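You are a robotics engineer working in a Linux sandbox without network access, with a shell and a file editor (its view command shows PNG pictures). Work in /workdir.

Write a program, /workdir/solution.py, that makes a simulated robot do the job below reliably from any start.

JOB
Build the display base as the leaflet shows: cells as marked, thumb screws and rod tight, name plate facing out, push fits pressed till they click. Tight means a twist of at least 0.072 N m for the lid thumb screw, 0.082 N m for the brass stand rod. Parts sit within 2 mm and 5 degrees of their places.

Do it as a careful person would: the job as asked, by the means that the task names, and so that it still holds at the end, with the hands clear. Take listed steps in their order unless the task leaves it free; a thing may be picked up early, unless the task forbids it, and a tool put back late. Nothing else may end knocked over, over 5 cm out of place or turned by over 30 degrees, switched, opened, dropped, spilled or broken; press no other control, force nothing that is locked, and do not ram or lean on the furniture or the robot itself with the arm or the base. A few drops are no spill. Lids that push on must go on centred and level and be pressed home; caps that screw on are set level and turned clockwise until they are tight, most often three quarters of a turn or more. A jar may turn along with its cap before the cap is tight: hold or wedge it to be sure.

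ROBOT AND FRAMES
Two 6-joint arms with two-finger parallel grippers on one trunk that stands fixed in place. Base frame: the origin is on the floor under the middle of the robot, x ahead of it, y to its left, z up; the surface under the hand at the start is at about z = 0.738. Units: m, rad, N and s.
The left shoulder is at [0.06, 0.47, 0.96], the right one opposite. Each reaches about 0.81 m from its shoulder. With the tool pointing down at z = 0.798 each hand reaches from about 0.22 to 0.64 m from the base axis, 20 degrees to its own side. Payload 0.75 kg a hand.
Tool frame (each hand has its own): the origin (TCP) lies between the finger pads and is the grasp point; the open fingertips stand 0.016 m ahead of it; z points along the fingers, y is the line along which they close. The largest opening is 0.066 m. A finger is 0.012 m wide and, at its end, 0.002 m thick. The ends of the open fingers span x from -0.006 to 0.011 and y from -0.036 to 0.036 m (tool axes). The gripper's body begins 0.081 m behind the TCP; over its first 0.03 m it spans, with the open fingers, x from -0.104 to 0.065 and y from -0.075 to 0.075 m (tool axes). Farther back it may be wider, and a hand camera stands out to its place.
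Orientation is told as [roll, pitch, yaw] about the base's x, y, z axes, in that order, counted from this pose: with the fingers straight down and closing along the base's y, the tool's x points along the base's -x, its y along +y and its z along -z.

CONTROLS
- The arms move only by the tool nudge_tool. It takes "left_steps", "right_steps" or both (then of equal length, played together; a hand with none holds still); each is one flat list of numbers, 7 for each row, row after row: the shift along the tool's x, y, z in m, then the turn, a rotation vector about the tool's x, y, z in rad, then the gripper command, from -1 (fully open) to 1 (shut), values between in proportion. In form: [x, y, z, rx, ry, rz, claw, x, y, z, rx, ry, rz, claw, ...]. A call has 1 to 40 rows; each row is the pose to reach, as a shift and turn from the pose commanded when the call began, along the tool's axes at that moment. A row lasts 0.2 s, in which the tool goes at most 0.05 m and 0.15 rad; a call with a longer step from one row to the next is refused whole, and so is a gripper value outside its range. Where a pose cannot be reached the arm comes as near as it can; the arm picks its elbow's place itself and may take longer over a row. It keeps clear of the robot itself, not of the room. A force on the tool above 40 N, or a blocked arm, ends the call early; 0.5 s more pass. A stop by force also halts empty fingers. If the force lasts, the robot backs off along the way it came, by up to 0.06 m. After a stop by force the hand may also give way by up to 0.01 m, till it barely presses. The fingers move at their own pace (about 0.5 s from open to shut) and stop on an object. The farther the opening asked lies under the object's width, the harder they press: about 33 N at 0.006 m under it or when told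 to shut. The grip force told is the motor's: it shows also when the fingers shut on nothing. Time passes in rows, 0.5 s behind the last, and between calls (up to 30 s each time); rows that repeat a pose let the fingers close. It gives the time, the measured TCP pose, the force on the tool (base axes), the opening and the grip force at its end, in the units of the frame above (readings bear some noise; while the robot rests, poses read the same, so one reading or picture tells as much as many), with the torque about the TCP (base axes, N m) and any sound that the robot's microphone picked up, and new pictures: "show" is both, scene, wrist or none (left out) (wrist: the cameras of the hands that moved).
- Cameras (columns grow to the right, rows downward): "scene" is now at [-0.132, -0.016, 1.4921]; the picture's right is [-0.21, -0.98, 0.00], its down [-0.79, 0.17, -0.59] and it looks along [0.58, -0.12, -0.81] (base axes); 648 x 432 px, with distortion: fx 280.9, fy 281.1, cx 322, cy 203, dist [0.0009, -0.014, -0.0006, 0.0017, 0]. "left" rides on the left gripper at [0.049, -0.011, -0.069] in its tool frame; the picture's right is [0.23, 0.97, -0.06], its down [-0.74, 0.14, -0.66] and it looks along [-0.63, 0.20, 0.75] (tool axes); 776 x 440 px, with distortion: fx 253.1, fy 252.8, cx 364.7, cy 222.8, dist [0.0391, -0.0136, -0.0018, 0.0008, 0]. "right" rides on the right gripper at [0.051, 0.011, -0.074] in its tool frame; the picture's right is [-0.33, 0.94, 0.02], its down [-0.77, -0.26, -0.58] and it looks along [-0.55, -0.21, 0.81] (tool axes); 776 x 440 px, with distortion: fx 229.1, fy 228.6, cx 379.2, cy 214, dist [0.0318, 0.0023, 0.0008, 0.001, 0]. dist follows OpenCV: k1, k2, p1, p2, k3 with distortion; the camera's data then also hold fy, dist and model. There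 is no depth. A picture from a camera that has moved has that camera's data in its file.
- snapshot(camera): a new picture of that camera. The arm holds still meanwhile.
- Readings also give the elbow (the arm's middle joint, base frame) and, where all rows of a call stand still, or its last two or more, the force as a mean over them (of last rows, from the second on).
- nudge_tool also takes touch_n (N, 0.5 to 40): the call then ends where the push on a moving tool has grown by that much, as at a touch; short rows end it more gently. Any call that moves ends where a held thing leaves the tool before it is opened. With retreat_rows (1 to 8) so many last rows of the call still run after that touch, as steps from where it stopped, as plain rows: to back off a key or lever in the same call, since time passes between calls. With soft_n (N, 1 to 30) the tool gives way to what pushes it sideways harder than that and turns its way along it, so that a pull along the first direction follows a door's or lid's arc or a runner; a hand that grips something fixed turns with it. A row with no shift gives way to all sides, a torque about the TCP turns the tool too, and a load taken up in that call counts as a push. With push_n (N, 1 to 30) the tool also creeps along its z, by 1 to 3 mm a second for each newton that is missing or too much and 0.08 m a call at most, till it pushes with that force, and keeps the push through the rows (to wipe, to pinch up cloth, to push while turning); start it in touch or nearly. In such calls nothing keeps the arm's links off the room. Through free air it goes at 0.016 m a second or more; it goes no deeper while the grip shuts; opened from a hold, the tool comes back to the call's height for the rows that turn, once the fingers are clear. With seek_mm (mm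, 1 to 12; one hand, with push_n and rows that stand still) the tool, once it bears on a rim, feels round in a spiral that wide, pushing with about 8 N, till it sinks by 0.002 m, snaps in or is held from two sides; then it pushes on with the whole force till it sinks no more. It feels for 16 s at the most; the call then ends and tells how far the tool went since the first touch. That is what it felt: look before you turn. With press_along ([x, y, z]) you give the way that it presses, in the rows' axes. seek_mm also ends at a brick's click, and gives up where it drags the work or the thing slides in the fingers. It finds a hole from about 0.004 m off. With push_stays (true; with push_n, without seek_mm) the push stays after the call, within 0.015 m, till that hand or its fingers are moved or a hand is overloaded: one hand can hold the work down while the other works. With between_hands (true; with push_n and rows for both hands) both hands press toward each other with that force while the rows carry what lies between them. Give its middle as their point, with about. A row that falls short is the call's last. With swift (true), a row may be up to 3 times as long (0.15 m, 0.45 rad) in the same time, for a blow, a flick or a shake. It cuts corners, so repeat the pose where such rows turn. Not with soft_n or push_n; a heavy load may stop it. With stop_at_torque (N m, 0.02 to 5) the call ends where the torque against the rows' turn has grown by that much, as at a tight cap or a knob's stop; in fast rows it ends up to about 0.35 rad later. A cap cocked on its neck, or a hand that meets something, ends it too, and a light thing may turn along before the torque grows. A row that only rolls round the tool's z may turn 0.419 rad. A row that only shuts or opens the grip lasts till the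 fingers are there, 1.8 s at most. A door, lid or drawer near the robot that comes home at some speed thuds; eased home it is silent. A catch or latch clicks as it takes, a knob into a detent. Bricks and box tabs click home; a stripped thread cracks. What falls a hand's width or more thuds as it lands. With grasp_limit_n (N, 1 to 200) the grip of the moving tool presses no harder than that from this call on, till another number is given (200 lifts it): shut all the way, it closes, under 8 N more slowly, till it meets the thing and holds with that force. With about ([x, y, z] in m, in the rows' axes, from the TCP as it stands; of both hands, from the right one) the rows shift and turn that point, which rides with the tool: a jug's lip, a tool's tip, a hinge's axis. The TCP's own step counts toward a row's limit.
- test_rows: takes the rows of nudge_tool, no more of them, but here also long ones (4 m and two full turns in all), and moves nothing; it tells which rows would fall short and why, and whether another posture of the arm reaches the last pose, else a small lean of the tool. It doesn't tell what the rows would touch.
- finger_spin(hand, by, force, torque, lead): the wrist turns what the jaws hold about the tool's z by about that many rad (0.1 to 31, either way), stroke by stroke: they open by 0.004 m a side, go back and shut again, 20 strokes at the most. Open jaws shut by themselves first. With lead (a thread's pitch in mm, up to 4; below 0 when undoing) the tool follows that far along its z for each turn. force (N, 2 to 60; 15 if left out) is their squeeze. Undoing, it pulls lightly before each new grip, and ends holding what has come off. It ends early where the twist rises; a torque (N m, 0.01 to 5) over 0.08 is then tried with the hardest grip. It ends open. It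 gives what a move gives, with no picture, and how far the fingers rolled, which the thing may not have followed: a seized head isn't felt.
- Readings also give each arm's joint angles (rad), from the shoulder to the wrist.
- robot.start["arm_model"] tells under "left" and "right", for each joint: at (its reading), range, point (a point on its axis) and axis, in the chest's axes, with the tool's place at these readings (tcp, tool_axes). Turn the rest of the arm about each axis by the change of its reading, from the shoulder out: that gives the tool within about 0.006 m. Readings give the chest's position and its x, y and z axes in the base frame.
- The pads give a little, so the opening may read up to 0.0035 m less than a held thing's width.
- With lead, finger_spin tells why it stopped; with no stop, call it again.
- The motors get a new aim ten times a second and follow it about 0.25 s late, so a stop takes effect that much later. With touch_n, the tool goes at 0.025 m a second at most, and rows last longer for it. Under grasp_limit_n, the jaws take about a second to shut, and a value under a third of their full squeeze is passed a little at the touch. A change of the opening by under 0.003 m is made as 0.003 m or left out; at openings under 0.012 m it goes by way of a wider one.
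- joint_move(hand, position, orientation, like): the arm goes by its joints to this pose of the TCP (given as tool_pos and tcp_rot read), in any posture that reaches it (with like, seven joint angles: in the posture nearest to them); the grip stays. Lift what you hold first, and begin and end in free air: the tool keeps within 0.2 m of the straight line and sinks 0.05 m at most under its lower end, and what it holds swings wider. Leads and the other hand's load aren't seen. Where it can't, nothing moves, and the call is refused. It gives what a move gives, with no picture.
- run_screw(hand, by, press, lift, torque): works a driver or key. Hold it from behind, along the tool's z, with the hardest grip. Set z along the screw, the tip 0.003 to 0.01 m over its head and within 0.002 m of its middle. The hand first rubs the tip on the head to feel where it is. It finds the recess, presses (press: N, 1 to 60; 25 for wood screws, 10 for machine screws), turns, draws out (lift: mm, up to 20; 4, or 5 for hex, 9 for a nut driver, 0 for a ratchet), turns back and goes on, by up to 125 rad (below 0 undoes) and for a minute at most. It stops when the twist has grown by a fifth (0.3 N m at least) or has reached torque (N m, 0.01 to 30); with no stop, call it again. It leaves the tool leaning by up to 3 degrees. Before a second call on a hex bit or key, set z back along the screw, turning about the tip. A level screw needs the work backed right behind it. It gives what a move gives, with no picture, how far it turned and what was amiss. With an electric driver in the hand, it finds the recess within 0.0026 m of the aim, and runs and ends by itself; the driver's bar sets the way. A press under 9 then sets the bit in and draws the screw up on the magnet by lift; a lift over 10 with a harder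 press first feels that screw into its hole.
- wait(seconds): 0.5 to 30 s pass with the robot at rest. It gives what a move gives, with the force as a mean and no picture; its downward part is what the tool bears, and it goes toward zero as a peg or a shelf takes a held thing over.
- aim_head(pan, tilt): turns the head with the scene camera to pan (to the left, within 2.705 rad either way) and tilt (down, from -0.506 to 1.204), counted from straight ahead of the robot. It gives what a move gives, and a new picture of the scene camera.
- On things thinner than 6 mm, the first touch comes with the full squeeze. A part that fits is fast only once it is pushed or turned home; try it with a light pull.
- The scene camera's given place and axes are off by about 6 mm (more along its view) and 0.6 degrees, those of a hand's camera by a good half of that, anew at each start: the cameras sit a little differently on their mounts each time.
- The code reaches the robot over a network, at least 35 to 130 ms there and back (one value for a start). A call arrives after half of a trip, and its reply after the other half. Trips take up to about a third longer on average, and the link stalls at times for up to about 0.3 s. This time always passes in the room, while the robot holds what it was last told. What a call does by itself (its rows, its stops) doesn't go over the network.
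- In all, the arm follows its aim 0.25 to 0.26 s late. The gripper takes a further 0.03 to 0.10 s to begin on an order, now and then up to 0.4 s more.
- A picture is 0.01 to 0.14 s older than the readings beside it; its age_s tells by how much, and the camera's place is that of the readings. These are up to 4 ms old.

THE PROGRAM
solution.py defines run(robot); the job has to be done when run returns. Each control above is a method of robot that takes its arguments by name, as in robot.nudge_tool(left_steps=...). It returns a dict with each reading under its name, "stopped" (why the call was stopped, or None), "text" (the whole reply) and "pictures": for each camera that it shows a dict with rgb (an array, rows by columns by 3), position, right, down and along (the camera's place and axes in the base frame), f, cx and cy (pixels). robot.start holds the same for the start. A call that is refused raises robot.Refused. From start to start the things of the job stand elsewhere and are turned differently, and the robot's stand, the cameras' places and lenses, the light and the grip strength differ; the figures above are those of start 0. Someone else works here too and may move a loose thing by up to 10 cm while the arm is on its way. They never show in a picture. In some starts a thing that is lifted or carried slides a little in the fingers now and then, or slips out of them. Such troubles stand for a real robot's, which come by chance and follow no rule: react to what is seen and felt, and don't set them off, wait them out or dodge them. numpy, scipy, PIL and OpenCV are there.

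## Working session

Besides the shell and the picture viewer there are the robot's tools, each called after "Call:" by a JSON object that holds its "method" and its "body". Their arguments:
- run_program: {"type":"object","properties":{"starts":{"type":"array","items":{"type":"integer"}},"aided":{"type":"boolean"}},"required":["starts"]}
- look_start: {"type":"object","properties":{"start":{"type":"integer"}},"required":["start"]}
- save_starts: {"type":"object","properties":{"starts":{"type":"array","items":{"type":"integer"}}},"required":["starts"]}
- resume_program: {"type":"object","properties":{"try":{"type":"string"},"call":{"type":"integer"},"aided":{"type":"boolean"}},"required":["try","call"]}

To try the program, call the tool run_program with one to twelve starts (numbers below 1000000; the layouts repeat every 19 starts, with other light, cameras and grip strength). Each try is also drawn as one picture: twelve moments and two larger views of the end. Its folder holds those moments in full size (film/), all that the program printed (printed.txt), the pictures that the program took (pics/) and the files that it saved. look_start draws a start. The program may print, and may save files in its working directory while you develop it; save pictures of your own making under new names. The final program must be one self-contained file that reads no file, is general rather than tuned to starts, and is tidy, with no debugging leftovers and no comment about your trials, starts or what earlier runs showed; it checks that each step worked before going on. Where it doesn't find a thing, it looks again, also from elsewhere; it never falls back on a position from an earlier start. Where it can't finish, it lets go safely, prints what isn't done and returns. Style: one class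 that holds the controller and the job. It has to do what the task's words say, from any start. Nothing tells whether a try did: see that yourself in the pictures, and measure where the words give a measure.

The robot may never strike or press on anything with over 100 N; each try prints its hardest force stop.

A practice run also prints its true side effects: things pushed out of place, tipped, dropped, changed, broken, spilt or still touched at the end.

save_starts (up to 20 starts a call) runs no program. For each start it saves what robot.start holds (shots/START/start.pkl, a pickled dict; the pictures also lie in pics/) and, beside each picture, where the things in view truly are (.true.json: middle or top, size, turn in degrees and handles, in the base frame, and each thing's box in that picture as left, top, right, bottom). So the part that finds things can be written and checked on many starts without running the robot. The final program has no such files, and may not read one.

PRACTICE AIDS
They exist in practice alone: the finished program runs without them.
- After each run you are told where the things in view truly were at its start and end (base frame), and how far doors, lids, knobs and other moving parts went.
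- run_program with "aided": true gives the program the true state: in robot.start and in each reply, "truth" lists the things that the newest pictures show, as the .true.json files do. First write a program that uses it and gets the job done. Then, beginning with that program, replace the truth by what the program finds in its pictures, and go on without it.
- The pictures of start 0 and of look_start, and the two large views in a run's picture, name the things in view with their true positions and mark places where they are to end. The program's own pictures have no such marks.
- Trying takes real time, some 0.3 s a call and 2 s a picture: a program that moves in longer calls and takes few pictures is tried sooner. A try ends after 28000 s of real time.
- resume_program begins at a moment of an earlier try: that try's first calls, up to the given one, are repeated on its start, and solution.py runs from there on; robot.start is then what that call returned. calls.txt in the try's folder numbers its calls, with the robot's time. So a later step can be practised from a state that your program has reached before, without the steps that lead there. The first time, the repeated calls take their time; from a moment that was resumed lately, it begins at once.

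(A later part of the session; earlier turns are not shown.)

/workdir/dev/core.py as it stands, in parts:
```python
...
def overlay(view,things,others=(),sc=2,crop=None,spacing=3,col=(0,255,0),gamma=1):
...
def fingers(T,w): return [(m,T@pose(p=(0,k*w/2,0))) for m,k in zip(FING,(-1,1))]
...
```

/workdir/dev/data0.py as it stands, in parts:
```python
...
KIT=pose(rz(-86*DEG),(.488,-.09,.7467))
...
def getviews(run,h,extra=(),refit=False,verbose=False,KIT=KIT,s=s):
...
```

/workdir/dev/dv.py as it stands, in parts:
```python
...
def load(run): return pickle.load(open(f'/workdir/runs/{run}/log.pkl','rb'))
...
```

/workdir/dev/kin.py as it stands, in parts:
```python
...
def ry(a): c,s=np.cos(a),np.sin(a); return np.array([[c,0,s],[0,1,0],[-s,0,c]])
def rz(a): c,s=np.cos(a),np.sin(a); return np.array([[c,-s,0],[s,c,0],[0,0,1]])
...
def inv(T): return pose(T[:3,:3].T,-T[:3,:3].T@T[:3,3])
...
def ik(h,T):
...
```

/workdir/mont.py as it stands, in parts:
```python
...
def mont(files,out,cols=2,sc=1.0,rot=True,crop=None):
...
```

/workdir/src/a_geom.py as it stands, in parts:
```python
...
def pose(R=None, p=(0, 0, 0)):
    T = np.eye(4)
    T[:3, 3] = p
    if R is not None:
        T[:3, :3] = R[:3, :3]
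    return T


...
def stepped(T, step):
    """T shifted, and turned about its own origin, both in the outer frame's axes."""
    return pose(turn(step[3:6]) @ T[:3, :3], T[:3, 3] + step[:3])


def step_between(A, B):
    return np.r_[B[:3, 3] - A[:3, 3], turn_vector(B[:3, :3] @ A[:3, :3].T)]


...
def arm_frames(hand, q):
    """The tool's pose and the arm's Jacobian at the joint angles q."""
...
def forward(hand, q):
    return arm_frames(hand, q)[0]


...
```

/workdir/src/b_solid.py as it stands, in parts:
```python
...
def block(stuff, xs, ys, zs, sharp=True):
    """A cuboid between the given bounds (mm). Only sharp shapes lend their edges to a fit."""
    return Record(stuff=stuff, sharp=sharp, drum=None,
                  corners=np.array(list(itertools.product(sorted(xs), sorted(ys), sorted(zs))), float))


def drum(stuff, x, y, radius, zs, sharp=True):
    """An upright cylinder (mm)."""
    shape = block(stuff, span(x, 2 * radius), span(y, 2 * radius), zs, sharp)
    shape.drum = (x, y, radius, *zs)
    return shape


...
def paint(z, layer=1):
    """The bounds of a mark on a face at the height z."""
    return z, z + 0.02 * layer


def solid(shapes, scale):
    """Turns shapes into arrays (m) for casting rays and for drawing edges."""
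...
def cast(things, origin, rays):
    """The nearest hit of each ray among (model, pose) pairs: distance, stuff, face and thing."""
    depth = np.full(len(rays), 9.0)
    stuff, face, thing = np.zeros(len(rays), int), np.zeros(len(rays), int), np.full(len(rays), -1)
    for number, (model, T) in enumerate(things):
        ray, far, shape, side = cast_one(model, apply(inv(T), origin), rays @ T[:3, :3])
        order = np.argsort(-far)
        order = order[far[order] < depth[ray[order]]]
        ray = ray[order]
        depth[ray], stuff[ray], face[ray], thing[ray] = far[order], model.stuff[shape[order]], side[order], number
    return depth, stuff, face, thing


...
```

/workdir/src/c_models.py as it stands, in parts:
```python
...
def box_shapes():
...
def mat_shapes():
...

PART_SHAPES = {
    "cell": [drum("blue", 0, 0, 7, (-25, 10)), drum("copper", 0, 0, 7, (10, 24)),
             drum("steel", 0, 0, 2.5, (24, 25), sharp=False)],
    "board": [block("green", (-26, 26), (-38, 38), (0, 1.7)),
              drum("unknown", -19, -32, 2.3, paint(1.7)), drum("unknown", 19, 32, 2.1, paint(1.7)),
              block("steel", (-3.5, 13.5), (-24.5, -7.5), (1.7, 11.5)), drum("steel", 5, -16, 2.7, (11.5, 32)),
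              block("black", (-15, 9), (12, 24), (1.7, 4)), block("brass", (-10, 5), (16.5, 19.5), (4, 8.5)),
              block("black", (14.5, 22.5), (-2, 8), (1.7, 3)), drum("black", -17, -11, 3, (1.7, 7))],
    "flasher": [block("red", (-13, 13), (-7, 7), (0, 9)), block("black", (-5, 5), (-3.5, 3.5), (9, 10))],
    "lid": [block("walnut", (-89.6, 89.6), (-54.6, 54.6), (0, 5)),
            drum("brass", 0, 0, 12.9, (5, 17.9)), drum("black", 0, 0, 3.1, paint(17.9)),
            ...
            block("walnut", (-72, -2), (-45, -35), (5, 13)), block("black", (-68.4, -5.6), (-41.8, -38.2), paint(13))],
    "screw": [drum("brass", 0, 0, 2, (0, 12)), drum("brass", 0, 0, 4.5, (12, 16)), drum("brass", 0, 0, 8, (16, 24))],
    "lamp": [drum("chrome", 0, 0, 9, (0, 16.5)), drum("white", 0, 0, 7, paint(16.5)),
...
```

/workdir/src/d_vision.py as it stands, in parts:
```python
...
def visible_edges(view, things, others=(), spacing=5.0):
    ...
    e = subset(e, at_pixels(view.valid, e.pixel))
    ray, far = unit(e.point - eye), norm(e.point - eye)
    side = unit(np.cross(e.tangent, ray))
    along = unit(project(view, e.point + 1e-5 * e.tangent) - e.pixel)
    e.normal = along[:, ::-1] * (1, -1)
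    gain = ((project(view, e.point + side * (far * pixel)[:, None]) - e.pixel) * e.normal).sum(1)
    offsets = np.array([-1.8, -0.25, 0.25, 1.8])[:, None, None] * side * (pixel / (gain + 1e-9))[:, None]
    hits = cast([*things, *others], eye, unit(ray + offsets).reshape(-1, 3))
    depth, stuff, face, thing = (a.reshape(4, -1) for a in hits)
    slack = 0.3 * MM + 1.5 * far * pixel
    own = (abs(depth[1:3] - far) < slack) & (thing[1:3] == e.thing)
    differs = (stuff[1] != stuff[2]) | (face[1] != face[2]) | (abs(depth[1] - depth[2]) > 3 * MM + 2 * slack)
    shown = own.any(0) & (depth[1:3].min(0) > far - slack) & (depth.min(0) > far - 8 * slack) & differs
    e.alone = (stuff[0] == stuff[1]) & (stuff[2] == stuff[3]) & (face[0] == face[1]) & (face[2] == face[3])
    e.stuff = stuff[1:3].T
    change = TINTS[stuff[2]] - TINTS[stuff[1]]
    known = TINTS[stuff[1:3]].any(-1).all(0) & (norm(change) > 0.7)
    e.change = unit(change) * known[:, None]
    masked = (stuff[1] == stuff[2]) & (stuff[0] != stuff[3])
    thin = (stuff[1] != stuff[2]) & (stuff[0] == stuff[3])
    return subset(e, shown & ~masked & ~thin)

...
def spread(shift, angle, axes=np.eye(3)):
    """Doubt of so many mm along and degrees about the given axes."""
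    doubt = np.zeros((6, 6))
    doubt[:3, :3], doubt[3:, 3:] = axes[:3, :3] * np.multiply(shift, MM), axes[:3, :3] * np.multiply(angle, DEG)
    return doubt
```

View /workdir/tmp/a.png

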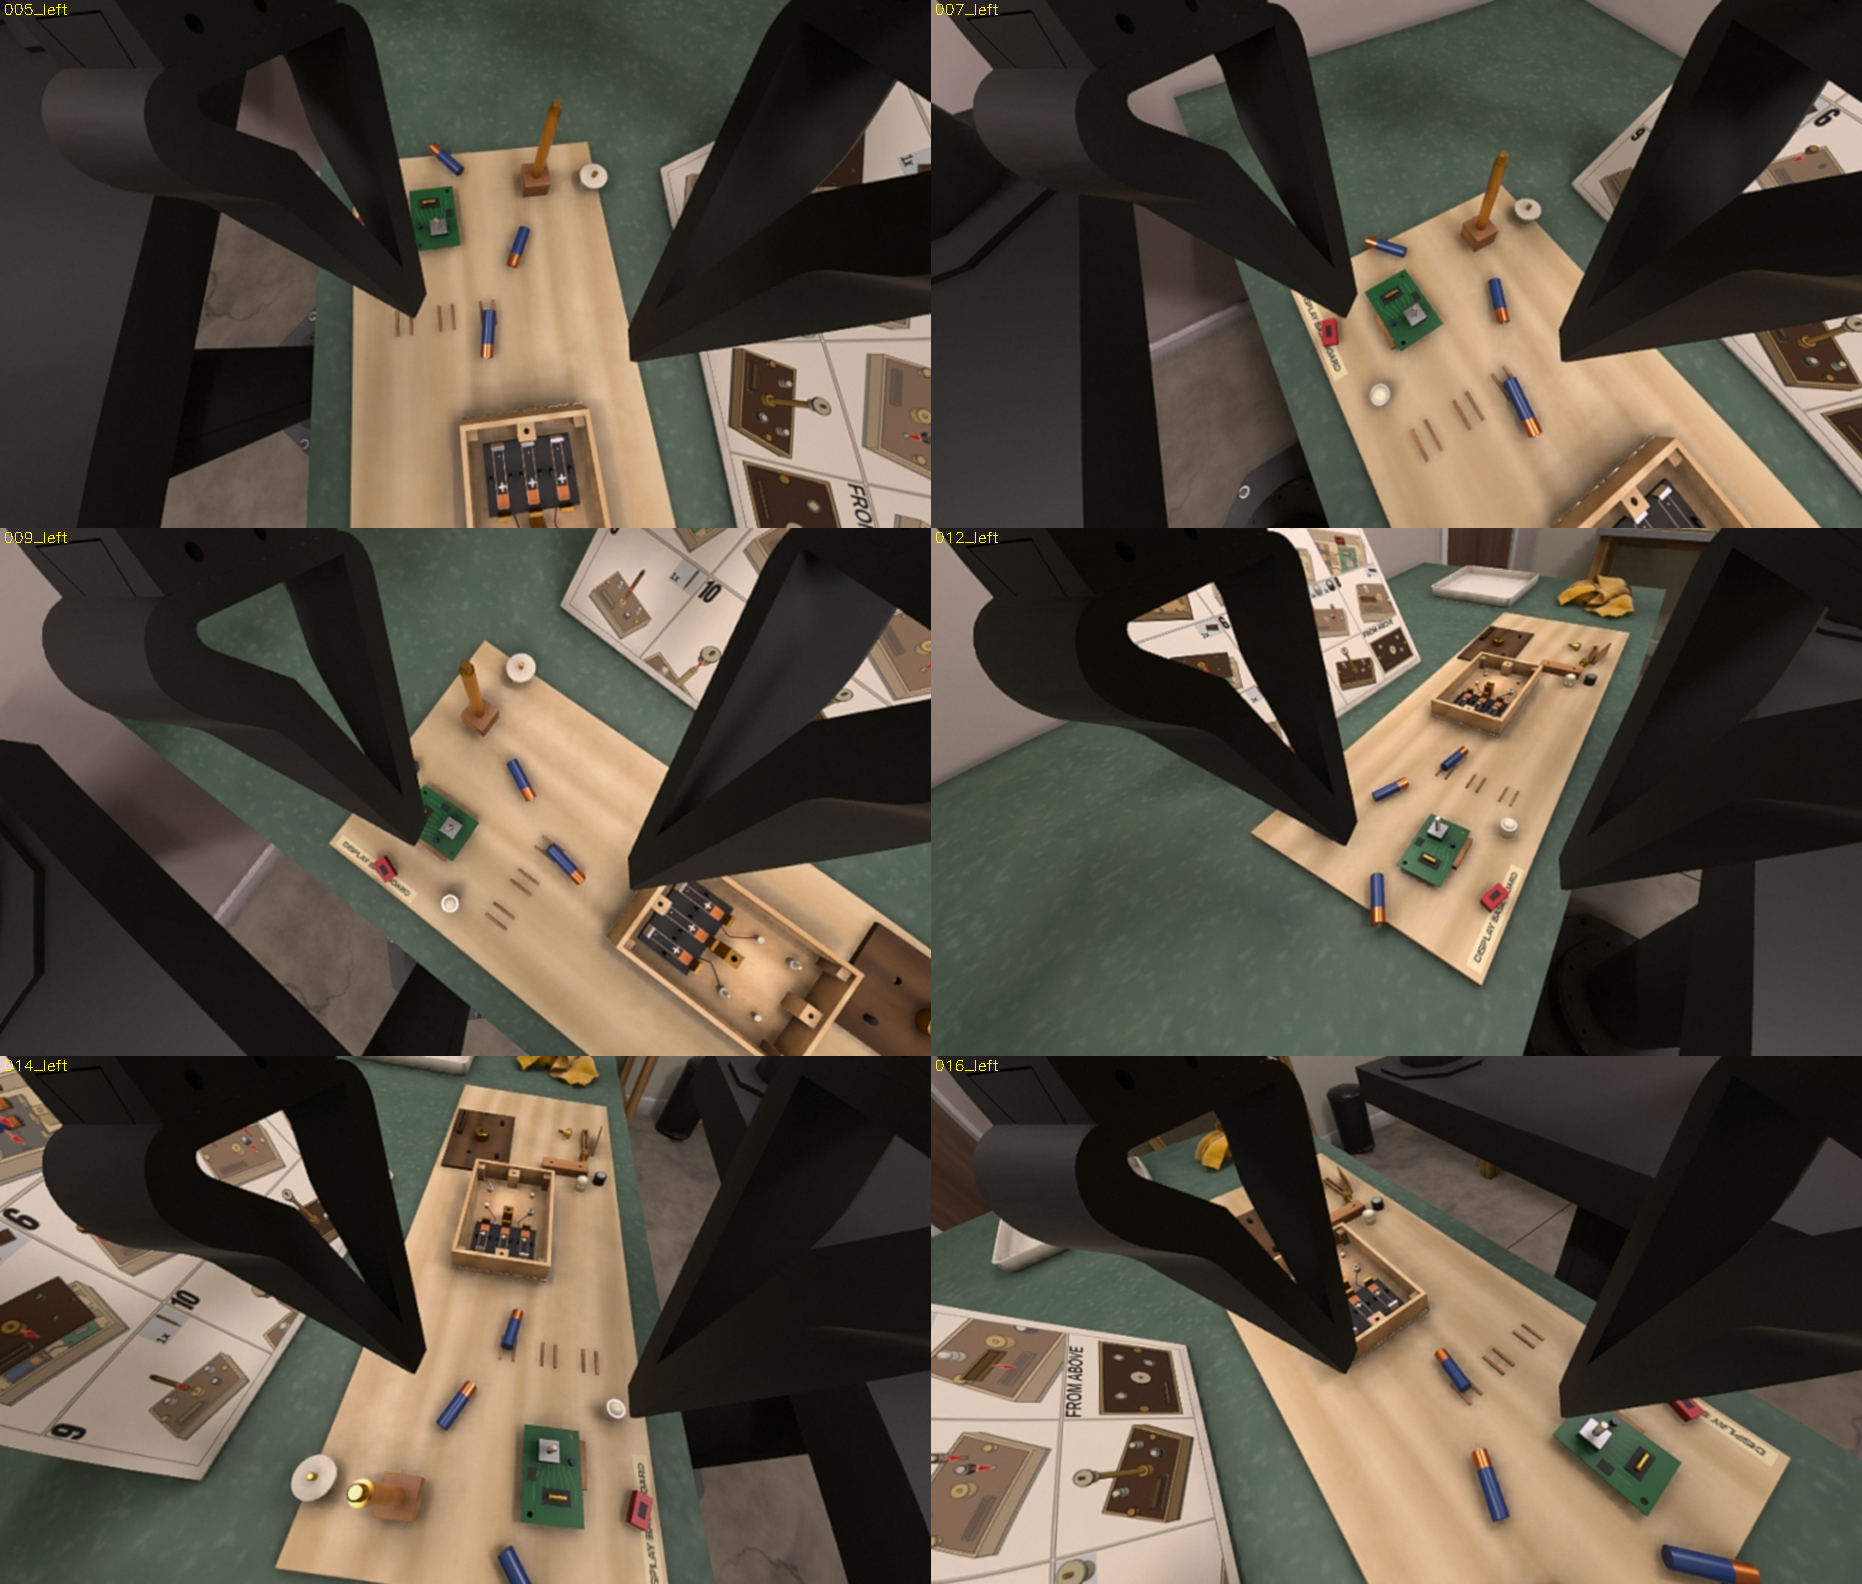

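```bash
cd /workdir && export OMP_NUM_THREADS=1 OPENBLAS_NUM_THREADS=1 && python3 - <<'E'
import re
p='src/b_solid.py';t=open(p).read()
t=t.replace('''distance, stuff, face and thing."""
    depth = np.full(len(rays), 9.0)
    stuff, face, thing = np.zeros(len(rays), int), np.zeros(len(rays), int), np.full(len(rays), -1)
''','''distance, stuff, face, thing and shape."""
    depth = np.full(len(rays), 9.0)
    (stuff, face), (thing, piece) = np.zeros((2, len(rays)), int), np.full((2, len(rays)), -1)
''')
t=t.replace('''        ray = ray[order]
        depth[ray], stuff[ray], face[ray], thing[ray] = far[order], model.stuff[shape[order]], side[order], number
    return depth, stuff, face, thing
''','''        ray, shape = ray[order], shape[order]
        depth[ray], stuff[ray], face[ray], thing[ray], piece[ray] = far[order], model.stuff[shape], side[order], number, shape
    return depth, stuff, face, thing, piece
''')
open(p,'w').write(t)
p='src/d_vision.py';t=open(p).read()
t=t.replace('''    depth, stuff, face, thing = (a.reshape(4, -1) for a in hits)
''','''    depth, stuff, face, thing, shape = (a.reshape(4, -1) for a in hits)
''')
t=t.replace('''    own = (abs(depth[1:3] - far) < slack) & (thing[1:3] == e.thing)
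''','''    own = (thing == e.thing) & ((abs(depth - far) < slack) | (shape == e.shape))
    free = depth > far - np.array([8, 1, 1, 8])[:, None] * slack
''')
t=t.replace('''    shown = own.any(0) & (depth[1:3].min(0) > far - slack) & (depth.min(0) > far - 8 * slack) & differs
''','''    shown = own[1:3].any(0) & free[1:3].any(0) & (free | own).all(0) & differs
''')
open(p,'w').write(t)
p='src/c_models.py';t=open(p).read()
a=t.index('PART_SHAPES = {');b=t.index('    "lid": [')
t=t[:a]+'''PART_SHAPES = {
    "cell": [drum("blue", 0, 0, 7, (-24.7, 9.8)), drum("copper", 0, 0, 7, (9.8, 23.8)),
             drum("steel", 0, 0, 2.5, (23.8, 25), sharp=False)],
    "board": [block("green", (-26, 26), (-38, 38), (0, 2)),
              drum("unknown", -19, -32, 2.3, paint(2)), drum("unknown", 19, 32, 2.1, paint(2)),
              block("steel", (-3.9, 13.9), (-24.9, -7.1), (2, 12)), drum("steel", 5, -16, 2.6, (12, 32)),
              block("black", (-15, 9), (12, 24), (2, 3.3)), block("brass", (-10, 4), (17, 19), (3.3, 8.9)),
              block("black", (14, 22), (-2, 8), (2, 3.4)), drum("black", -17, -10, 2.9, (2, 8.6))],
    "flasher": [block("red", (-13, 13), (-7, 7), (0, 9.9)), block("black", (-6, 6), (-3, 3), (9.9, 10.6))],
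'''+t[b:]
a=t.index('    "screw": [');b=t.index('}\n',a)
t=t[:a]+'''    "screw": [drum("brass", 0, 0, 2.3, (0, 12)), drum("brass", 0, 0, 4.6, (12, 16.2)), drum("brass", 0, 0, 7.9, (16.2, 24))],
    "lamp": [drum("chrome", 0, 0, 9, (0, 17)), drum("white", 0, 0, 6.9, paint(17)),
             drum("white", 0, 0, 4.5, (17, 20), sharp=False)],
    "cap": [drum("black", 0, 0, 10, (0, 14)), drum("grey", 0, 0, 7.1, (14, 15.2))],
    "plate": [block("brass", (-31, 31), (-1.5, 1.5), (0, 24))],
    "rod": [drum("brass", 0, 0, 2.5, (0, 24.6)), drum("brass", 0, 0, 5.9, (24.6, 124.5)),
            drum("brass", 0, 0, 3.6, (124.5, 133.6))],
    "mount": [drum("grey", 0, 0, 10.3, (0, 16)), drum("grey", 0, 0, 16, (16, 19)), drum("brass", 0, 0, 2.9, (19, 26.5))],
'''+t[b:]
open(p,'w').write(t)
E
cat > tmp/err.py <<'E'
import sys; sys.path.insert(0,'/workdir/dev')
from data0 import *
import json
out={}
for run,h,st in (('004_start0','right',0),('006_start0','left',0),('004_start13','right',13)):
    tr={t['name']:t for t in json.load(open(f'/workdir/shots/{st}/pics/000_scene.true.json'))['things']}
    b=tr['display base box'];ss=tr['display base board']['size'][0]/.8
    K=KIT if st==0 else pose(rz(b['yaw']*DEG),(*b['centre'][:2],b['foot_top_z'][0]))
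    V=getviews(run,h,refit=True,KIT=K,s=ss if st else s)
    out[run]=[(h,v.T0,v.T,v.cmd,v.share,v.tag,v.r) for v in V]
    print(run,len(V),np.round([v.share for v in V],2))
pickle.dump(out,open('/workdir/tmp/err.pkl','wb'))
E
python3 tmp/err.py
```

```text
004_start0 77 [0.89 0.84 0.93 0.86 0.88 0.89 0.86 0.83 0.84 0.86 0.84 0.82 0.91 0.84 0.8  0.9  0.89 0.9  0.83 0.92 0.92 0.91 0.81 0.82 0.82 0.74 0.84 0.73 0.86 0.9  0.74 0.83 0.86
 0.74 1.   1.   1.   0.88 1.   0.79 0.75 0.73 0.61 0.78 0.79 0.73 0.76 0.86 0.64 0.83 0.85 0.58 0.86 0.87 0.82 0.85 0.86 0.84 0.82 0.8  0.81 0.82 0.88 0.89 0.87 0.86
 0.88 0.88 0.9  0.87 0.88 0.88 0.88 0.88 0.89 0.88 0.88]
006_start0 28 [0.86 0.82 0.89 0.85 0.84 0.84 0.84 0.75 0.64 0.7  0.76 0.71 0.73 0.7  0.67 0.68 0.75 0.77 0.75 0.74 0.93 0.95 0.65 0.83 0.78 0.86 0.87 0.87]
004_start13 77 [0.86 0.88 0.87 0.87 0.8  0.77 0.8  0.87 0.74 0.86 0.89 0.87 0.84 0.86 0.91 0.92 0.94 0.85 0.86 0.86 0.87 0.86 0.7  0.81 0.73 0.72 0.76 0.78 0.76 0.85 0.85 1.   1.
 0.88 1.   1.   1.   1.   1.   0.85 0.74 0.74 0.69 0.73 0.67 0.72 0.54 0.58 0.59 0.59 0.63 0.79 0.71 0.66 0.85 0.85 0.84 0.81 0.86 0.86 0.87 0.79 0.83 0.82 0.81 0.84
 0.83 0.83 0.84 0.81 0.82 0.84 0.84 0.85 0.85 0.8  0.82]
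```

```bash
cd /workdir && export OMP_NUM_THREADS=1 OPENBLAS_NUM_THREADS=1 && cat > tmp/err2.py <<'E'
import sys; sys.path.insert(0,'/workdir/dev')
from core import *
import kin
D=pickle.load(open('/workdir/tmp/err.pkl','rb'))
def grav(h,q):
    T,J=arm_frames(h,q)
    waist=rz(q[0]);upper=waist@ry(q[1]);fore=upper@ry(q[2]);S=SHOULDER[h];E=S+upper@UPPER_ARM;W=E+.3*fore[:,2]
    ax=J[3:].T;pts=[S,S,E,W,W,W]
    ms=[(S+upper@[.02,0,.21],.8,1),(E+.12*fore[:,2],.32,2),(E+.25*fore[:,2],.41,3),(W+.06*T[:3,2],.8,5)]
    return np.array([sum(np.cross(c-pts[j],[0,0,-9.8*m])@ax[j] for c,m,k in ms if k>=j) for j in range(6)])
for run,L in D.items():
    L=[l for l in L if .6<l[4]<.99]
    F={k:[] for k in 'off sag base scale tool back gain harm'.split()};Y=[]
    for h,T0,T,cmd,sh,tag,r in L:
        q=kin.ik(h,T0);qc=kin.ik(h,cmd);J=arm_frames(h,q)[1]
        Y.append(step_between(T0,T));d=T0[:3,3]-[.48,-.09,.747]
        F['off'].append(J*.03);F['sag'].append(J*grav(h,q)*[0,.005,.01,.05,.05,0])
        B=np.eye(6);B[:3,3:]=np.cross(np.eye(3),d).T;F['base'].append(B*[.001,.001,.001,.001,.001,.01])
        F['scale'].append(np.r_[d,0,0,0][:,None]*.02)
        F['tool'].append(spread(1,.6,T0))
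        F['back'].append(J*np.clip((qc-q+[0,.022,.0085,0,0,0])/[.004,.016,.0065,.005,.005,.005],-1,1)*.01)
        F['gain'].append(J*(q-[0,.3,1.3,0,1.4,0])*.01)
        F['harm'].append(np.c_[J*np.sin(q),J*np.cos(q),J*np.sin(2*q),J*np.cos(2*q)]*.01)
    Y=np.array(Y);w=1/np.array([.0005]*3+[.003]*3)
    print(run,len(L),'raw',Y.std(0)*[1e3,1e3,1e3,57,57,57])
    for ks in ('off base tool','off base tool sag','off base tool sag scale','off base tool sag back','off base tool sag gain','off base tool sag harm','off base tool sag back gain','off base tool sag back harm','off base tool sag back gain harm scale'):
        ks=ks.split();A=np.concatenate([np.array(F[k]) for k in ks],2)
        Aw=(A*w[:,None]).reshape(-1,A.shape[2]);x=np.linalg.solve(Aw.T@Aw+np.eye(A.shape[2]),Aw.T@(Y*w).ravel())
        res=Y-A@x
        print('  ',' '.join(ks[3:]).ljust(26),np.round(1.48*np.median(abs(res),0)*[1e3,1e3,1e3,57,57,57],2),np.round(res.std(0)*[1e3,1e3,1e3,57,57,57],2))
    i=0
    for k in ks:
        n=F[k][0].shape[1];print('      ',k,np.round(x[i:i+n],2));i+=n
E
python3 tmp/err2.py
```

```text
004_start0 72 raw [2.2993 2.9397 0.7028 0.5098 0.3874 0.2308]
                              [0.15 0.13 0.17 0.04 0.04 0.05] [0.14 0.16 0.19 0.04 0.04 0.05]
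   sag                        [0.15 0.12 0.14 0.04 0.04 0.05] [0.14 0.17 0.18 0.04 0.04 0.04]
   sag scale                  [0.16 0.13 0.15 0.04 0.04 0.05] [0.14 0.17 0.18 0.04 0.04 0.04]
   sag back                   [0.14 0.13 0.16 0.04 0.04 0.05] [0.14 0.16 0.18 0.04 0.04 0.05]
   sag gain                   [0.15 0.13 0.16 0.04 0.04 0.04] [0.14 0.16 0.18 0.04 0.04 0.04]
   sag harm                   [0.16 0.12 0.14 0.04 0.04 0.03] [0.14 0.17 0.17 0.04 0.04 0.03]
   sag back gain              [0.15 0.14 0.17 0.03 0.04 0.04] [0.14 0.16 0.18 0.04 0.04 0.04]
   sag back harm              [0.15 0.12 0.16 0.04 0.04 0.03] [0.14 0.16 0.17 0.04 0.04 0.04]
   sag back gain harm scale   [0.16 0.12 0.16 0.04 0.04 0.03] [0.14 0.16 0.17 0.04 0.04 0.03]
       off [ 0.14  0.15 -0.06  0.05 -0.77  1.09]
       base [-2.24 -2.02  0.18  0.32  0.03  0.02]
       tool [ 3.87  0.11 -0.71 -0.03 -0.68  0.38]
       sag [ 0.   -0.24  0.09  0.08 -0.12  0.  ]
       back [-0.   -0.   -0.02 -0.02 -0.03 -0.  ]
       gain [ 0.08  0.13  0.04 -0.03 -0.12  0.11]
       harm [ 0.06  0.15  0.1  -0.01 -0.2  -0.13  0.03  0.02  0.    0.    0.05  0.07  0.06  0.3   0.05  0.09 -0.06  0.07  0.06 -0.13  0.07 -0.07 -0.01 -0.  ]
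       scale [0.04]
006_start0 28 raw [4.7363 2.7334 4.7543 0.6587 0.6566 1.2014]
                              [0.72 0.59 0.73 0.1  0.07 0.07] [0.93 0.7  0.88 0.12 0.2  0.11]
   sag                        [0.53 0.56 0.51 0.14 0.12 0.07] [0.93 0.67 0.75 0.13 0.21 0.11]
   sag scale                  [0.5  0.59 0.6  0.15 0.16 0.08] [0.86 0.68 0.75 0.13 0.21 0.11]
   sag back                   [0.42 0.66 0.52 0.12 0.12 0.07] [0.89 0.66 0.72 0.13 0.21 0.11]
   sag gain                   [0.41 0.47 0.33 0.08 0.12 0.07] [0.78 0.68 0.61 0.12 0.2  0.12]
   sag harm                   [0.44 0.33 0.39 0.1  0.15 0.09] [0.74 0.49 0.45 0.12 0.21 0.1 ]
   sag back gain              [0.3  0.56 0.39 0.09 0.1  0.09] [0.76 0.68 0.6  0.12 0.21 0.11]
   sag back harm              [0.35 0.4  0.41 0.12 0.17 0.09] [0.71 0.5  0.43 0.12 0.21 0.1 ]
   sag back gain harm scale   [0.36 0.39 0.4  0.11 0.15 0.09] [0.71 0.49 0.42 0.12 0.21 0.1 ]
       off [ 1.61 -0.3   0.53 -3.   -0.33 -0.35]
       base [-1.78  2.35 -0.81 -2.82  0.64  0.67]
       tool [ 4.27  0.08 -2.94 -0.06 -0.97 -0.12]
       sag [ 0.   -0.17 -0.25  0.48  0.28  0.  ]
       back [ 0.09  0.01 -0.02 -0.05  0.04  0.12]
       gain [-0.44  0.21 -0.28  0.39 -0.14  0.03]
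       harm [-0.05  0.19 -0.    0.28 -0.14 -0.07 -0.15  0.07  0.21 -0.6   0.   -0.07  1.72  0.54 -0.24  0.01 -0.25 -0.02 -1.    0.58  0.32  0.49 -0.4   0.16]
       scale [0.06]
004_start13 66 raw [2.72   2.7126 1.2524 0.6827 0.644  0.4395]
                              [0.65 0.36 0.31 0.21 0.14 0.15] [0.54 0.46 0.57 0.29 0.2  0.17]
   sag                        [0.62 0.36 0.29 0.22 0.15 0.15] [0.53 0.46 0.56 0.28 0.21 0.17]
   sag scale                  [0.61 0.35 0.33 0.23 0.15 0.15] [0.54 0.44 0.56 0.28 0.2  0.17]
   sag back                   [0.6  0.43 0.34 0.24 0.18 0.15] [0.52 0.47 0.55 0.28 0.21 0.17]
   sag gain                   [0.64 0.36 0.34 0.2  0.18 0.15] [0.53 0.46 0.54 0.27 0.2  0.16]
   sag harm                   [0.62 0.29 0.35 0.17 0.19 0.15] [0.48 0.41 0.53 0.27 0.21 0.13]
   sag back gain              [0.64 0.38 0.35 0.2  0.18 0.15] [0.52 0.47 0.54 0.27 0.2  0.16]
   sag back harm              [0.58 0.29 0.38 0.17 0.2  0.16] [0.46 0.42 0.53 0.27 0.21 0.13]
   sag back gain harm scale   [0.58 0.29 0.37 0.17 0.21 0.15] [0.46 0.42 0.53 0.27 0.21 0.13]
       off [-0.19 -0.29  0.17  0.9  -0.88  2.16]
       base [-2.51 -2.22  0.92 -1.13 -0.71 -0.29]
       tool [ 4.02  0.37 -1.15 -0.13 -0.74  0.75]
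       sag [ 0.    0.13  0.08 -0.48 -0.87  0.  ]
       back [ 0.02 -0.02  0.01 -0.   -0.02  0.03]
       gain [ 0.22  0.21  0.26 -0.16 -0.83  0.05]
       harm [ 0.05  0.04 -0.3  -0.15 -0.44  0.07 -0.22 -0.17 -0.21  0.22  0.49  0.2  -0.15 -0.01  0.35 -0.26  0.17  0.11  0.05  0.41  0.13 -0.01 -0.59  0.  ]
       scale [-0.09]
```

```bash
cd /workdir && export OMP_NUM_THREADS=1 OPENBLAS_NUM_THREADS=1 && cat > tmp/err3.py <<'E'
import sys; sys.path.insert(0,'/workdir/dev')
from core import *
import kin
from scipy.optimize import least_squares
np.set_printoptions(precision=2,suppress=True,linewidth=170)
D=pickle.load(open('/workdir/tmp/err.pkl','rb'))
exec(open('/workdir/tmp/err2.py').read().split('D=pickle')[1].split('\n',1)[1].split('for run')[0])
U=np.array([1e3,1e3,1e3,57,57,57])
for run,L in D.items():
    L=[l for l in L if .6<l[4]<.99];h=L[0][0]
    Q=[kin.ik(h,l[1]) for l in L];G=[grav(h,q) for q in Q];c=np.array([.48,-.09,.747])
    sd=np.r_[[.04]*6,[.003]*3,[.01]*3,[.002]*3,.001,.001,.01,0,.005,.01,.05,.05,0,.02]
    def res(x,raw=False):
        p=x*sd;o=[]
        for q,g,l in zip(Q,G,L):
            T=forward(h,q+p[:6]+p[18:24]*g)@stepped(np.eye(4),p[6:12]);T=stepped(pose(p=c),p[12:18])@pose(p=-c)@T;T[:3,3]+=p[24]*(T[:3,3]-c)
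            o.append(step_between(T,l[2]))
        return np.array(o) if raw else np.r_[(np.array(o)/([.0003]*3+[.001]*3)).ravel(),x]
    r=least_squares(res,np.zeros(25),loss='soft_l1');p=r.x*sd;R=res(r.x,True)*U
    print(run,R.std(0),1.48*np.median(abs(R),0));print(' off',p[:6]*57,'tool',p[6:12]*U,'base',p[12:18]*U,'sag',p[18:24]*1e3,'scale%',p[24]*100, np.sqrt(np.linalg.inv(r.jac.T@r.jac)[24,24])*2)
    if run!='004_start0':
        for l,e,q in list(zip(L,R,Q))[::2 if len(L)>40 else 1]: print(l[5].ljust(8),round(l[4],2),e,q)
E
python3 tmp/err3.py
```

```text
004_start0 [0.14 0.17 0.18 0.03 0.04 0.04] [0.14 0.12 0.15 0.03 0.03 0.04]
 off [ 0.34 -0.04  0.1   0.   -1.33  2.06] tool [ 3.9   0.   -0.85 -0.02 -0.41  0.1 ] base [-3.   -2.41 -0.06  0.    0.05  0.04] sag [ 0.    0.18 -1.14 -1.01 -2.26  0.  ] scale% -0.03329274890745687 0.04923902364755171
006_start0 [0.95 0.74 0.7  0.12 0.21 0.11] [0.29 0.3  0.19 0.09 0.1  0.02]
 off [ 1.73 -0.21  0.4  -5.27 -0.51 -0.72] tool [ 3.81  0.38 -0.45  0.01 -0.6  -0.04] base [-2.54  3.76  0.87 -0.13  0.03  0.31] sag [-0.   -0.14 -1.28 -2.13  0.17  0.  ] scale% 0.03479223867422321 0.1156377764117134
wide     0.86 [-0.14  0.15  0.07 -0.02  0.01  0.12] [-0.68  0.5   1.14 -0.26  1.19 -1.84]
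wide     0.82 [ 0.68  0.9   0.7  -0.12  0.17 -0.1 ] [-0.74  0.33  1.42 -0.13  1.29 -1.5 ]
wide     0.89 [-0.15 -0.07  0.09 -0.04  0.01  0.06] [-0.48  0.72  0.81 -0.52  1.84 -1.03]
wide     0.85 [1.19 1.21 2.51 0.06 0.26 0.  ] [-0.58 -0.08  1.97  0.07  1.27  0.67]
wide     0.84 [-0.05 -0.16  0.09  0.11  0.02  0.06] [-0.63  0.66  0.91  0.12  1.81  1.04]
wide     0.84 [-0.06  0.24 -0.07  0.06  0.08  0.1 ] [-0.68  0.73  0.83  0.17  1.56  1.8 ]
wide     0.84 [ 0.1  -0.02 -0.02  0.07  0.01  0.02] [-0.74  0.54  1.09  0.4   1.4   2.11]
wide     0.75 [-1.55  0.11  0.39 -0.04 -0.37 -0.01] [-0.27 -0.    2.   -0.2   0.7   2.74]
board    0.64 [ 0.73  0.1  -0.43  0.2   0.19  0.  ] [-0.76  0.31  2.06  0.33  0.41 -2.86]
board    0.7 [ 0.52 -0.28 -0.53  0.26  0.04  0.01] [-0.74  0.42  1.84  0.05  0.85 -1.13]
board    0.76 [ 0.06  0.58 -0.17 -0.21 -0.08 -0.1 ] [-0.71  0.42  1.84 -0.08  0.86 -0.7 ]
board    0.71 [ 0.05  0.15 -0.19 -0.04 -0.02 -0.01] [-0.73  0.5   1.7   0.    1.02 -0.65]
board    0.73 [ 0.21  0.03 -0.25  0.02 -0.05 -0.01] [-0.71  0.42  1.87 -0.03  0.87 -0.46]
board    0.7 [-0.04  0.29 -0.28 -0.09 -0.09 -0.11] [-0.77  0.42  1.86  0.08  0.9  -0.3 ]
board    0.67 [ 0.08  0.2  -0.26 -0.1  -0.03 -0.07] [-0.71  0.38  1.93  0.02  0.83 -0.24]
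board    0.68 [-0.16 -0.1   0.06 -0.12  0.03 -0.06] [-0.71  0.41  1.86  0.01  0.89 -0.14]
board    0.75 [-0.26 -0.32  0.04  0.04 -0.13  0.01] [-0.7   0.41  1.87  0.01  0.89  0.19]
board    0.77 [-0.1  -0.06  0.07  0.05 -0.08  0.  ] [-0.77  0.5   1.72  0.14  1.13  0.27]
board    0.75 [-0.04  0.07 -0.09 -0.06 -0.01  0.  ] [-0.78  0.44  1.84  0.25  0.98  0.43]
board    0.74 [-0.05  0.33 -0.38 -0.11 -0.05  0.01] [-0.84  0.44  1.84  0.39  1.02  0.54]
rod      0.93 [-2.66 -0.9   0.09  0.04 -0.53 -0.  ] [-0.61  0.27  1.89  0.48  0.65 -0.95]
rod      0.95 [-2.6  -0.8   0.02  0.01 -0.55 -0.04] [-0.63  0.33  1.87  0.51  0.62 -1.  ]
rod      0.65 [ 1.92  0.58 -0.97  0.06  0.52  0.47] [-0.8   0.55  1.39  0.43  1.22 -1.65]
mount    0.83 [-1.4  -2.52  2.06 -0.37  0.11 -0.01] [-0.62  0.93  0.97  0.32  1.26 -1.62]
mount    0.78 [-0.82 -2.03  1.   -0.15  0.15  0.23] [-0.63  1.    0.91  0.41  1.29 -1.75]
other    0.86 [ 0.22 -0.13  0.08  0.02  0.03  0.01] [-0.51  0.18  1.74 -0.72  1.    1.39]
other    0.87 [ 0.22 -0.2   0.06  0.02  0.01 -0.  ] [-0.51  0.18  1.74 -0.72  1.    1.39]
other    0.87 [ 0.19 -0.19  0.08  0.02  0.02  0.01] [-0.51  0.18  1.74 -0.72  1.    1.39]
004_start13 [0.56 0.44 0.6  0.29 0.19 0.17] [0.59 0.31 0.31 0.15 0.11 0.08]
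 off [-0.51  0.06  0.35  1.71 -1.38  3.94] tool [ 4.04 -0.03 -0.79 -0.09 -0.47  0.13] base [-3.84 -2.19  2.03 -0.12 -0.04 -0.1 ] sag [-0.   -0.08 -1.22  1.07 -5.77  0.  ] scale% -0.18472742839815925 0.06591051347971719
box      0.86 [ 0.28  0.28 -0.33  0.11  0.04  0.01] [ 0.72  0.97  0.74 -0.03  1.43 -1.71]
box      0.87 [ 0.16  0.16 -0.22 -0.14  0.01  0.04] [ 0.86  0.63  1.55 -0.68  0.7  -1.19]
box      0.8 [ 0.24  0.03 -0.03 -0.01  0.03  0.06] [ 0.66  0.76  1.24 -0.01  1.08 -0.93]
box      0.8 [ 0.51  0.39 -0.45 -0.01  0.04  0.07] [ 0.74  0.71  1.3  -0.19  0.93 -0.68]
box      0.74 [ 0.22  0.31 -0.22 -0.02  0.    0.03] [ 0.74  0.63  1.42 -0.22  0.92 -0.44]
box      0.89 [ 0.4   0.32 -0.36  0.1  -0.09  0.04] [ 0.64  0.85  0.93 -0.01  1.4   0.24]
box      0.84 [ 0.27 -0.08 -0.07  0.05 -0.02  0.04] [ 0.85  0.67  1.29 -0.02  0.95  0.5 ]
box      0.91 [ 0.24 -0.   -0.07  0.2  -0.11  0.01] [0.61 0.96 0.79 0.24 1.38 1.17]
box      0.94 [ 0.12 -0.38 -0.23  0.1  -0.01  0.02] [ 0.67  0.75  1.2  -0.02  1.03  2.02]
box      0.86 [ 0.44 -0.15  0.27 -0.02  0.04  0.07] [ 1.06  0.65  1.45 -0.55  0.94  2.37]
box      0.87 [ 0.4   0.11 -0.09  0.09  0.06  0.04] [0.74 0.83 1.05 0.02 1.23 2.5 ]
box      0.7 [ 0.2   0.19 -0.17  0.13 -0.04  0.06] [ 0.3   0.79  1.05  0.45  1.45 -2.38]
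box      0.73 [-0.43 -0.34  0.33  0.02  0.07  0.02] [ 0.83  0.02  1.85 -0.1   1.08  0.01]
box      0.76 [-0.26 -0.23 -0.22  0.05  0.08 -0.01] [ 0.57 -0.16  2.47  0.17  0.41  0.37]
box      0.76 [ 0.88  0.35 -0.33  0.06  0.13  0.03] [ 0.86  0.59  1.05 -0.1   1.82  0.8 ]
lid      0.85 [-0.25  0.71  0.48 -0.03 -0.32 -0.01] [ 0.21  0.98  0.79  0.13  1.55 -1.  ]
lid      0.85 [ 0.82 -0.54 -0.41  0.2   0.15 -0.09] [ 0.49  0.92  0.9  -0.09  1.4   2.29]
small    0.74 [-0.59  0.14  0.16 -0.02 -0.07  0.02] [ 0.37  0.29  2.1  -0.03  0.68 -1.48]
small    0.73 [ 0.5   0.07 -0.17  0.1   0.07  0.2 ] [ 0.56  0.33  2.08  0.16  0.58 -0.88]
small    0.72 [ 0.28  0.2  -0.17  0.15  0.1  -0.07] [ 0.32  0.35  2.01  0.07  0.84 -0.54]
small    0.79 [-0.35 -0.75  0.96  0.74 -0.45 -0.17] [ 0.51  0.29  2.12 -0.05  0.62  2.19]
small    0.66 [-0.09  0.13  0.03  0.16 -0.06  0.16] [ 0.7   0.46  1.83 -0.08  0.93  2.56]
finger   0.85 [-0.51 -0.18  0.27 -0.01  0.04  0.02] [ 0.91  0.72  1.34 -0.01  1.08 -0.62]
finger   0.81 [-0.53 -0.03  0.88 -0.22  0.31 -0.06] [ 0.94  0.74  1.34 -0.    1.07 -0.63]
finger   0.86 [ 0.01 -0.41 -0.07 -0.05  0.03  0.17] [ 0.94  0.74  1.34 -0.    1.07 -0.63]
finger   0.79 [-0.36 -0.39  0.3  -0.05  0.05  0.01] [ 0.94  0.74  1.34 -0.    1.07 -0.63]
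step     0.82 [-1.24 -0.88 -1.17  0.49 -0.88 -0.03] [ 0.7   0.86  0.97 -0.    1.32  0.7 ]
step     0.84 [-0.84 -0.29  0.15 -0.29 -0.05 -0.31] [ 0.73  0.83  1.09 -0.    1.27  0.72]
step     0.83 [-0.88 -0.22 -0.04 -0.22 -0.14 -0.33] [ 0.71  0.83  1.03 -0.    1.3   0.71]
step     0.81 [-0.79 -0.08  0.11 -0.28 -0.08 -0.34] [ 0.72  0.86  1.01 -0.    1.31  0.72]
step     0.84 [-0.96 -0.03  0.25 -0.25 -0.12 -0.32] [ 0.71  0.83  1.03 -0.    1.3   0.71]
step     0.85 [-0.94 -0.43  0.05 -0.08 -0.2  -0.26] [ 0.71  0.83  1.01 -0.    1.33  0.71]
step     0.8 [-0.8  -0.14  0.14 -0.31 -0.13 -0.35] [ 0.71  0.85  1.04 -0.    1.28  0.71]
```

```bash
cd /workdir && export OMP_NUM_THREADS=1 OPENBLAS_NUM_THREADS=1 && cat > tmp/err4.py <<'E'
import sys; sys.path.insert(0,'/workdir/dev')
from data0 import *
import json
np.set_printoptions(precision=2,suppress=True,linewidth=170)
U=np.array([1e3,1e3,1e3,57,57,57])
run,h,st=('004_start13','right',13)
tr={t['name']:t for t in json.load(open(f'/workdir/shots/{st}/pics/000_scene.true.json'))['things']}
b=tr['display base box'];ss=tr['display base board']['size'][0]/.8;print(b,tr['display base board'])
K=pose(rz(b['yaw']*DEG),(*b['centre'][:2],b['foot_top_z'][0]))
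V=getviews(run,h,KIT=K,s=ss);B=(solid(box_shapes(),ss),K);M=(solid(mat_shapes(),ss),K)
for i in list(range(0,77,5))+[24,26]:
    v=V[i];f=fingers(v.T,v.w)
    a=fit(v,[B],f+[M],K[:3,3],spread(2,1),3,False);m=fit(v,[M],f+[B],K[:3,3],spread(2,1),3,False)
    print(i,v.tag,round(a.share,2),a.count,step_between(K,a.move@K)*U,round(m.share,2),m.count,step_between(K,m.move@K)*U)
mont([overlay(V[i],[B,M],fingers(V[i].T,V[i].w),2) for i in (26,66)],'/workdir/tmp/a.png',1,1)
E
python3 tmp/err4.py
```

```text
{'name': 'display base box', 'centre': [0.452, -0.026, 0.773], 'size': [0.184, 0.116, 0.033], 'yaw': -87.0, 'tilt': 0, 'foot_top_z': [0.757, 0.79], 'box': [296, 147, 372, 191]} {'name': 'display base board', 'centre': [0.433, -0.027, 0.765], 'size': [0.773, 0.29, 0.035], 'yaw': -87.0, 'tilt': 0, 'foot_top_z': [0.748, 0.783], 'box': [171, 137, 498, 231]}
0 box 0.89 941 [-0.11  0.21 -0.24  0.08  0.05 -0.04] 0.76 283 [ 0.11 -0.37 -0.31  0.11  0.15 -0.16]
5 box 0.79 273 [-0.09  0.07  0.09  0.09  0.14  0.07] 0.93 61 [ 0.33  0.19 -0.14 -0.02  0.12 -0.02]
10 box 0.89 304 [ 0.02 -0.02 -0.02 -0.02 -0.11  0.01] 0.95 19 [-0.   -0.   -0.    0.    0.   -0.01]
15 box 0.94 349 [ 0.01  0.09  0.09  0.19 -0.02  0.02] 0.83 80 [-0.07 -0.18 -0.28 -0.03 -0.03 -0.01]
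20 box 0.92 544 [ 0.04  0.01  0.03  0.12  0.08 -0.07] 0.81 304 [-0.31 -0.21 -0.29 -0.05 -0.07  0.05]
25 box 0.77 333 [-0.08  0.03  0.03  0.07  0.03  0.06] 0.61 141 [ 0.14  0.05  0.22  0.    0.11 -0.06]
30 lid 0.0 0 [0. 0. 0. 0. 0. 0.] 0.85 67 [ 0.06 -0.26  0.25  0.09  0.25  0.03]
35 lid 0.0 0 [0. 0. 0. 0. 0. 0.] 1.0 32 [ 0.01 -0.    0.01  0.    0.   -0.  ]
40 small 0.73 110 [-0.02  0.23 -0.18  0.35  0.01 -0.26] 0.75 378 [-0.01 -0.08  0.04 -0.02 -0.01  0.01]
45 small 0.0 0 [0. 0. 0. 0. 0. 0.] 0.71 192 [ 0.34 -0.09 -0.06  0.    0.   -0.07]
50 small 0.0 0 [0. 0. 0. 0. 0. 0.] 0.65 320 [-0.   -0.01  0.02  0.   -0.   -0.  ]
55 finger 0.89 786 [ 0.12  0.01 -0.04  0.02 -0.09 -0.03] 0.79 107 [-0.39  0.44 -0.    0.01  0.01 -0.03]
60 finger 0.94 228 [ 0.29 -0.03 -0.25 -0.06 -0.12 -0.02] 1.0 15 [-0.04 -0.    0.02  0.02  0.01  0.05]
65 step 0.91 496 [-0.03 -0.05 -0.02 -0.16 -0.07  0.02] 0.75 110 [-0.59 -0.3  -0.57 -0.26 -0.24 -0.21]
70 step 0.9 372 [ 0.07 -0.07 -0.25  0.01 -0.41  0.15] 0.74 95 [-0.67 -0.25 -0.61 -0.26 -0.37 -0.21]
75 step 0.86 433 [ 0.06 -0.05 -0.17 -0.01 -0.35  0.1 ] 0.74 89 [-0.56 -0.36 -0.64 -0.32 -0.39 -0.32]
24 box 0.75 360 [-0.36 -0.25  0.38 -0.02  0.05  0.06] 0.82 172 [ 0.13 -0.26  0.04  0.05  0.01 -0.01]
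26 box 0.67 295 [-0.17 -0.22  0.14 -0.    0.14  0.03] 0.82 366 [-0.27  0.08  0.09  0.01 -0.05  0.06]
```

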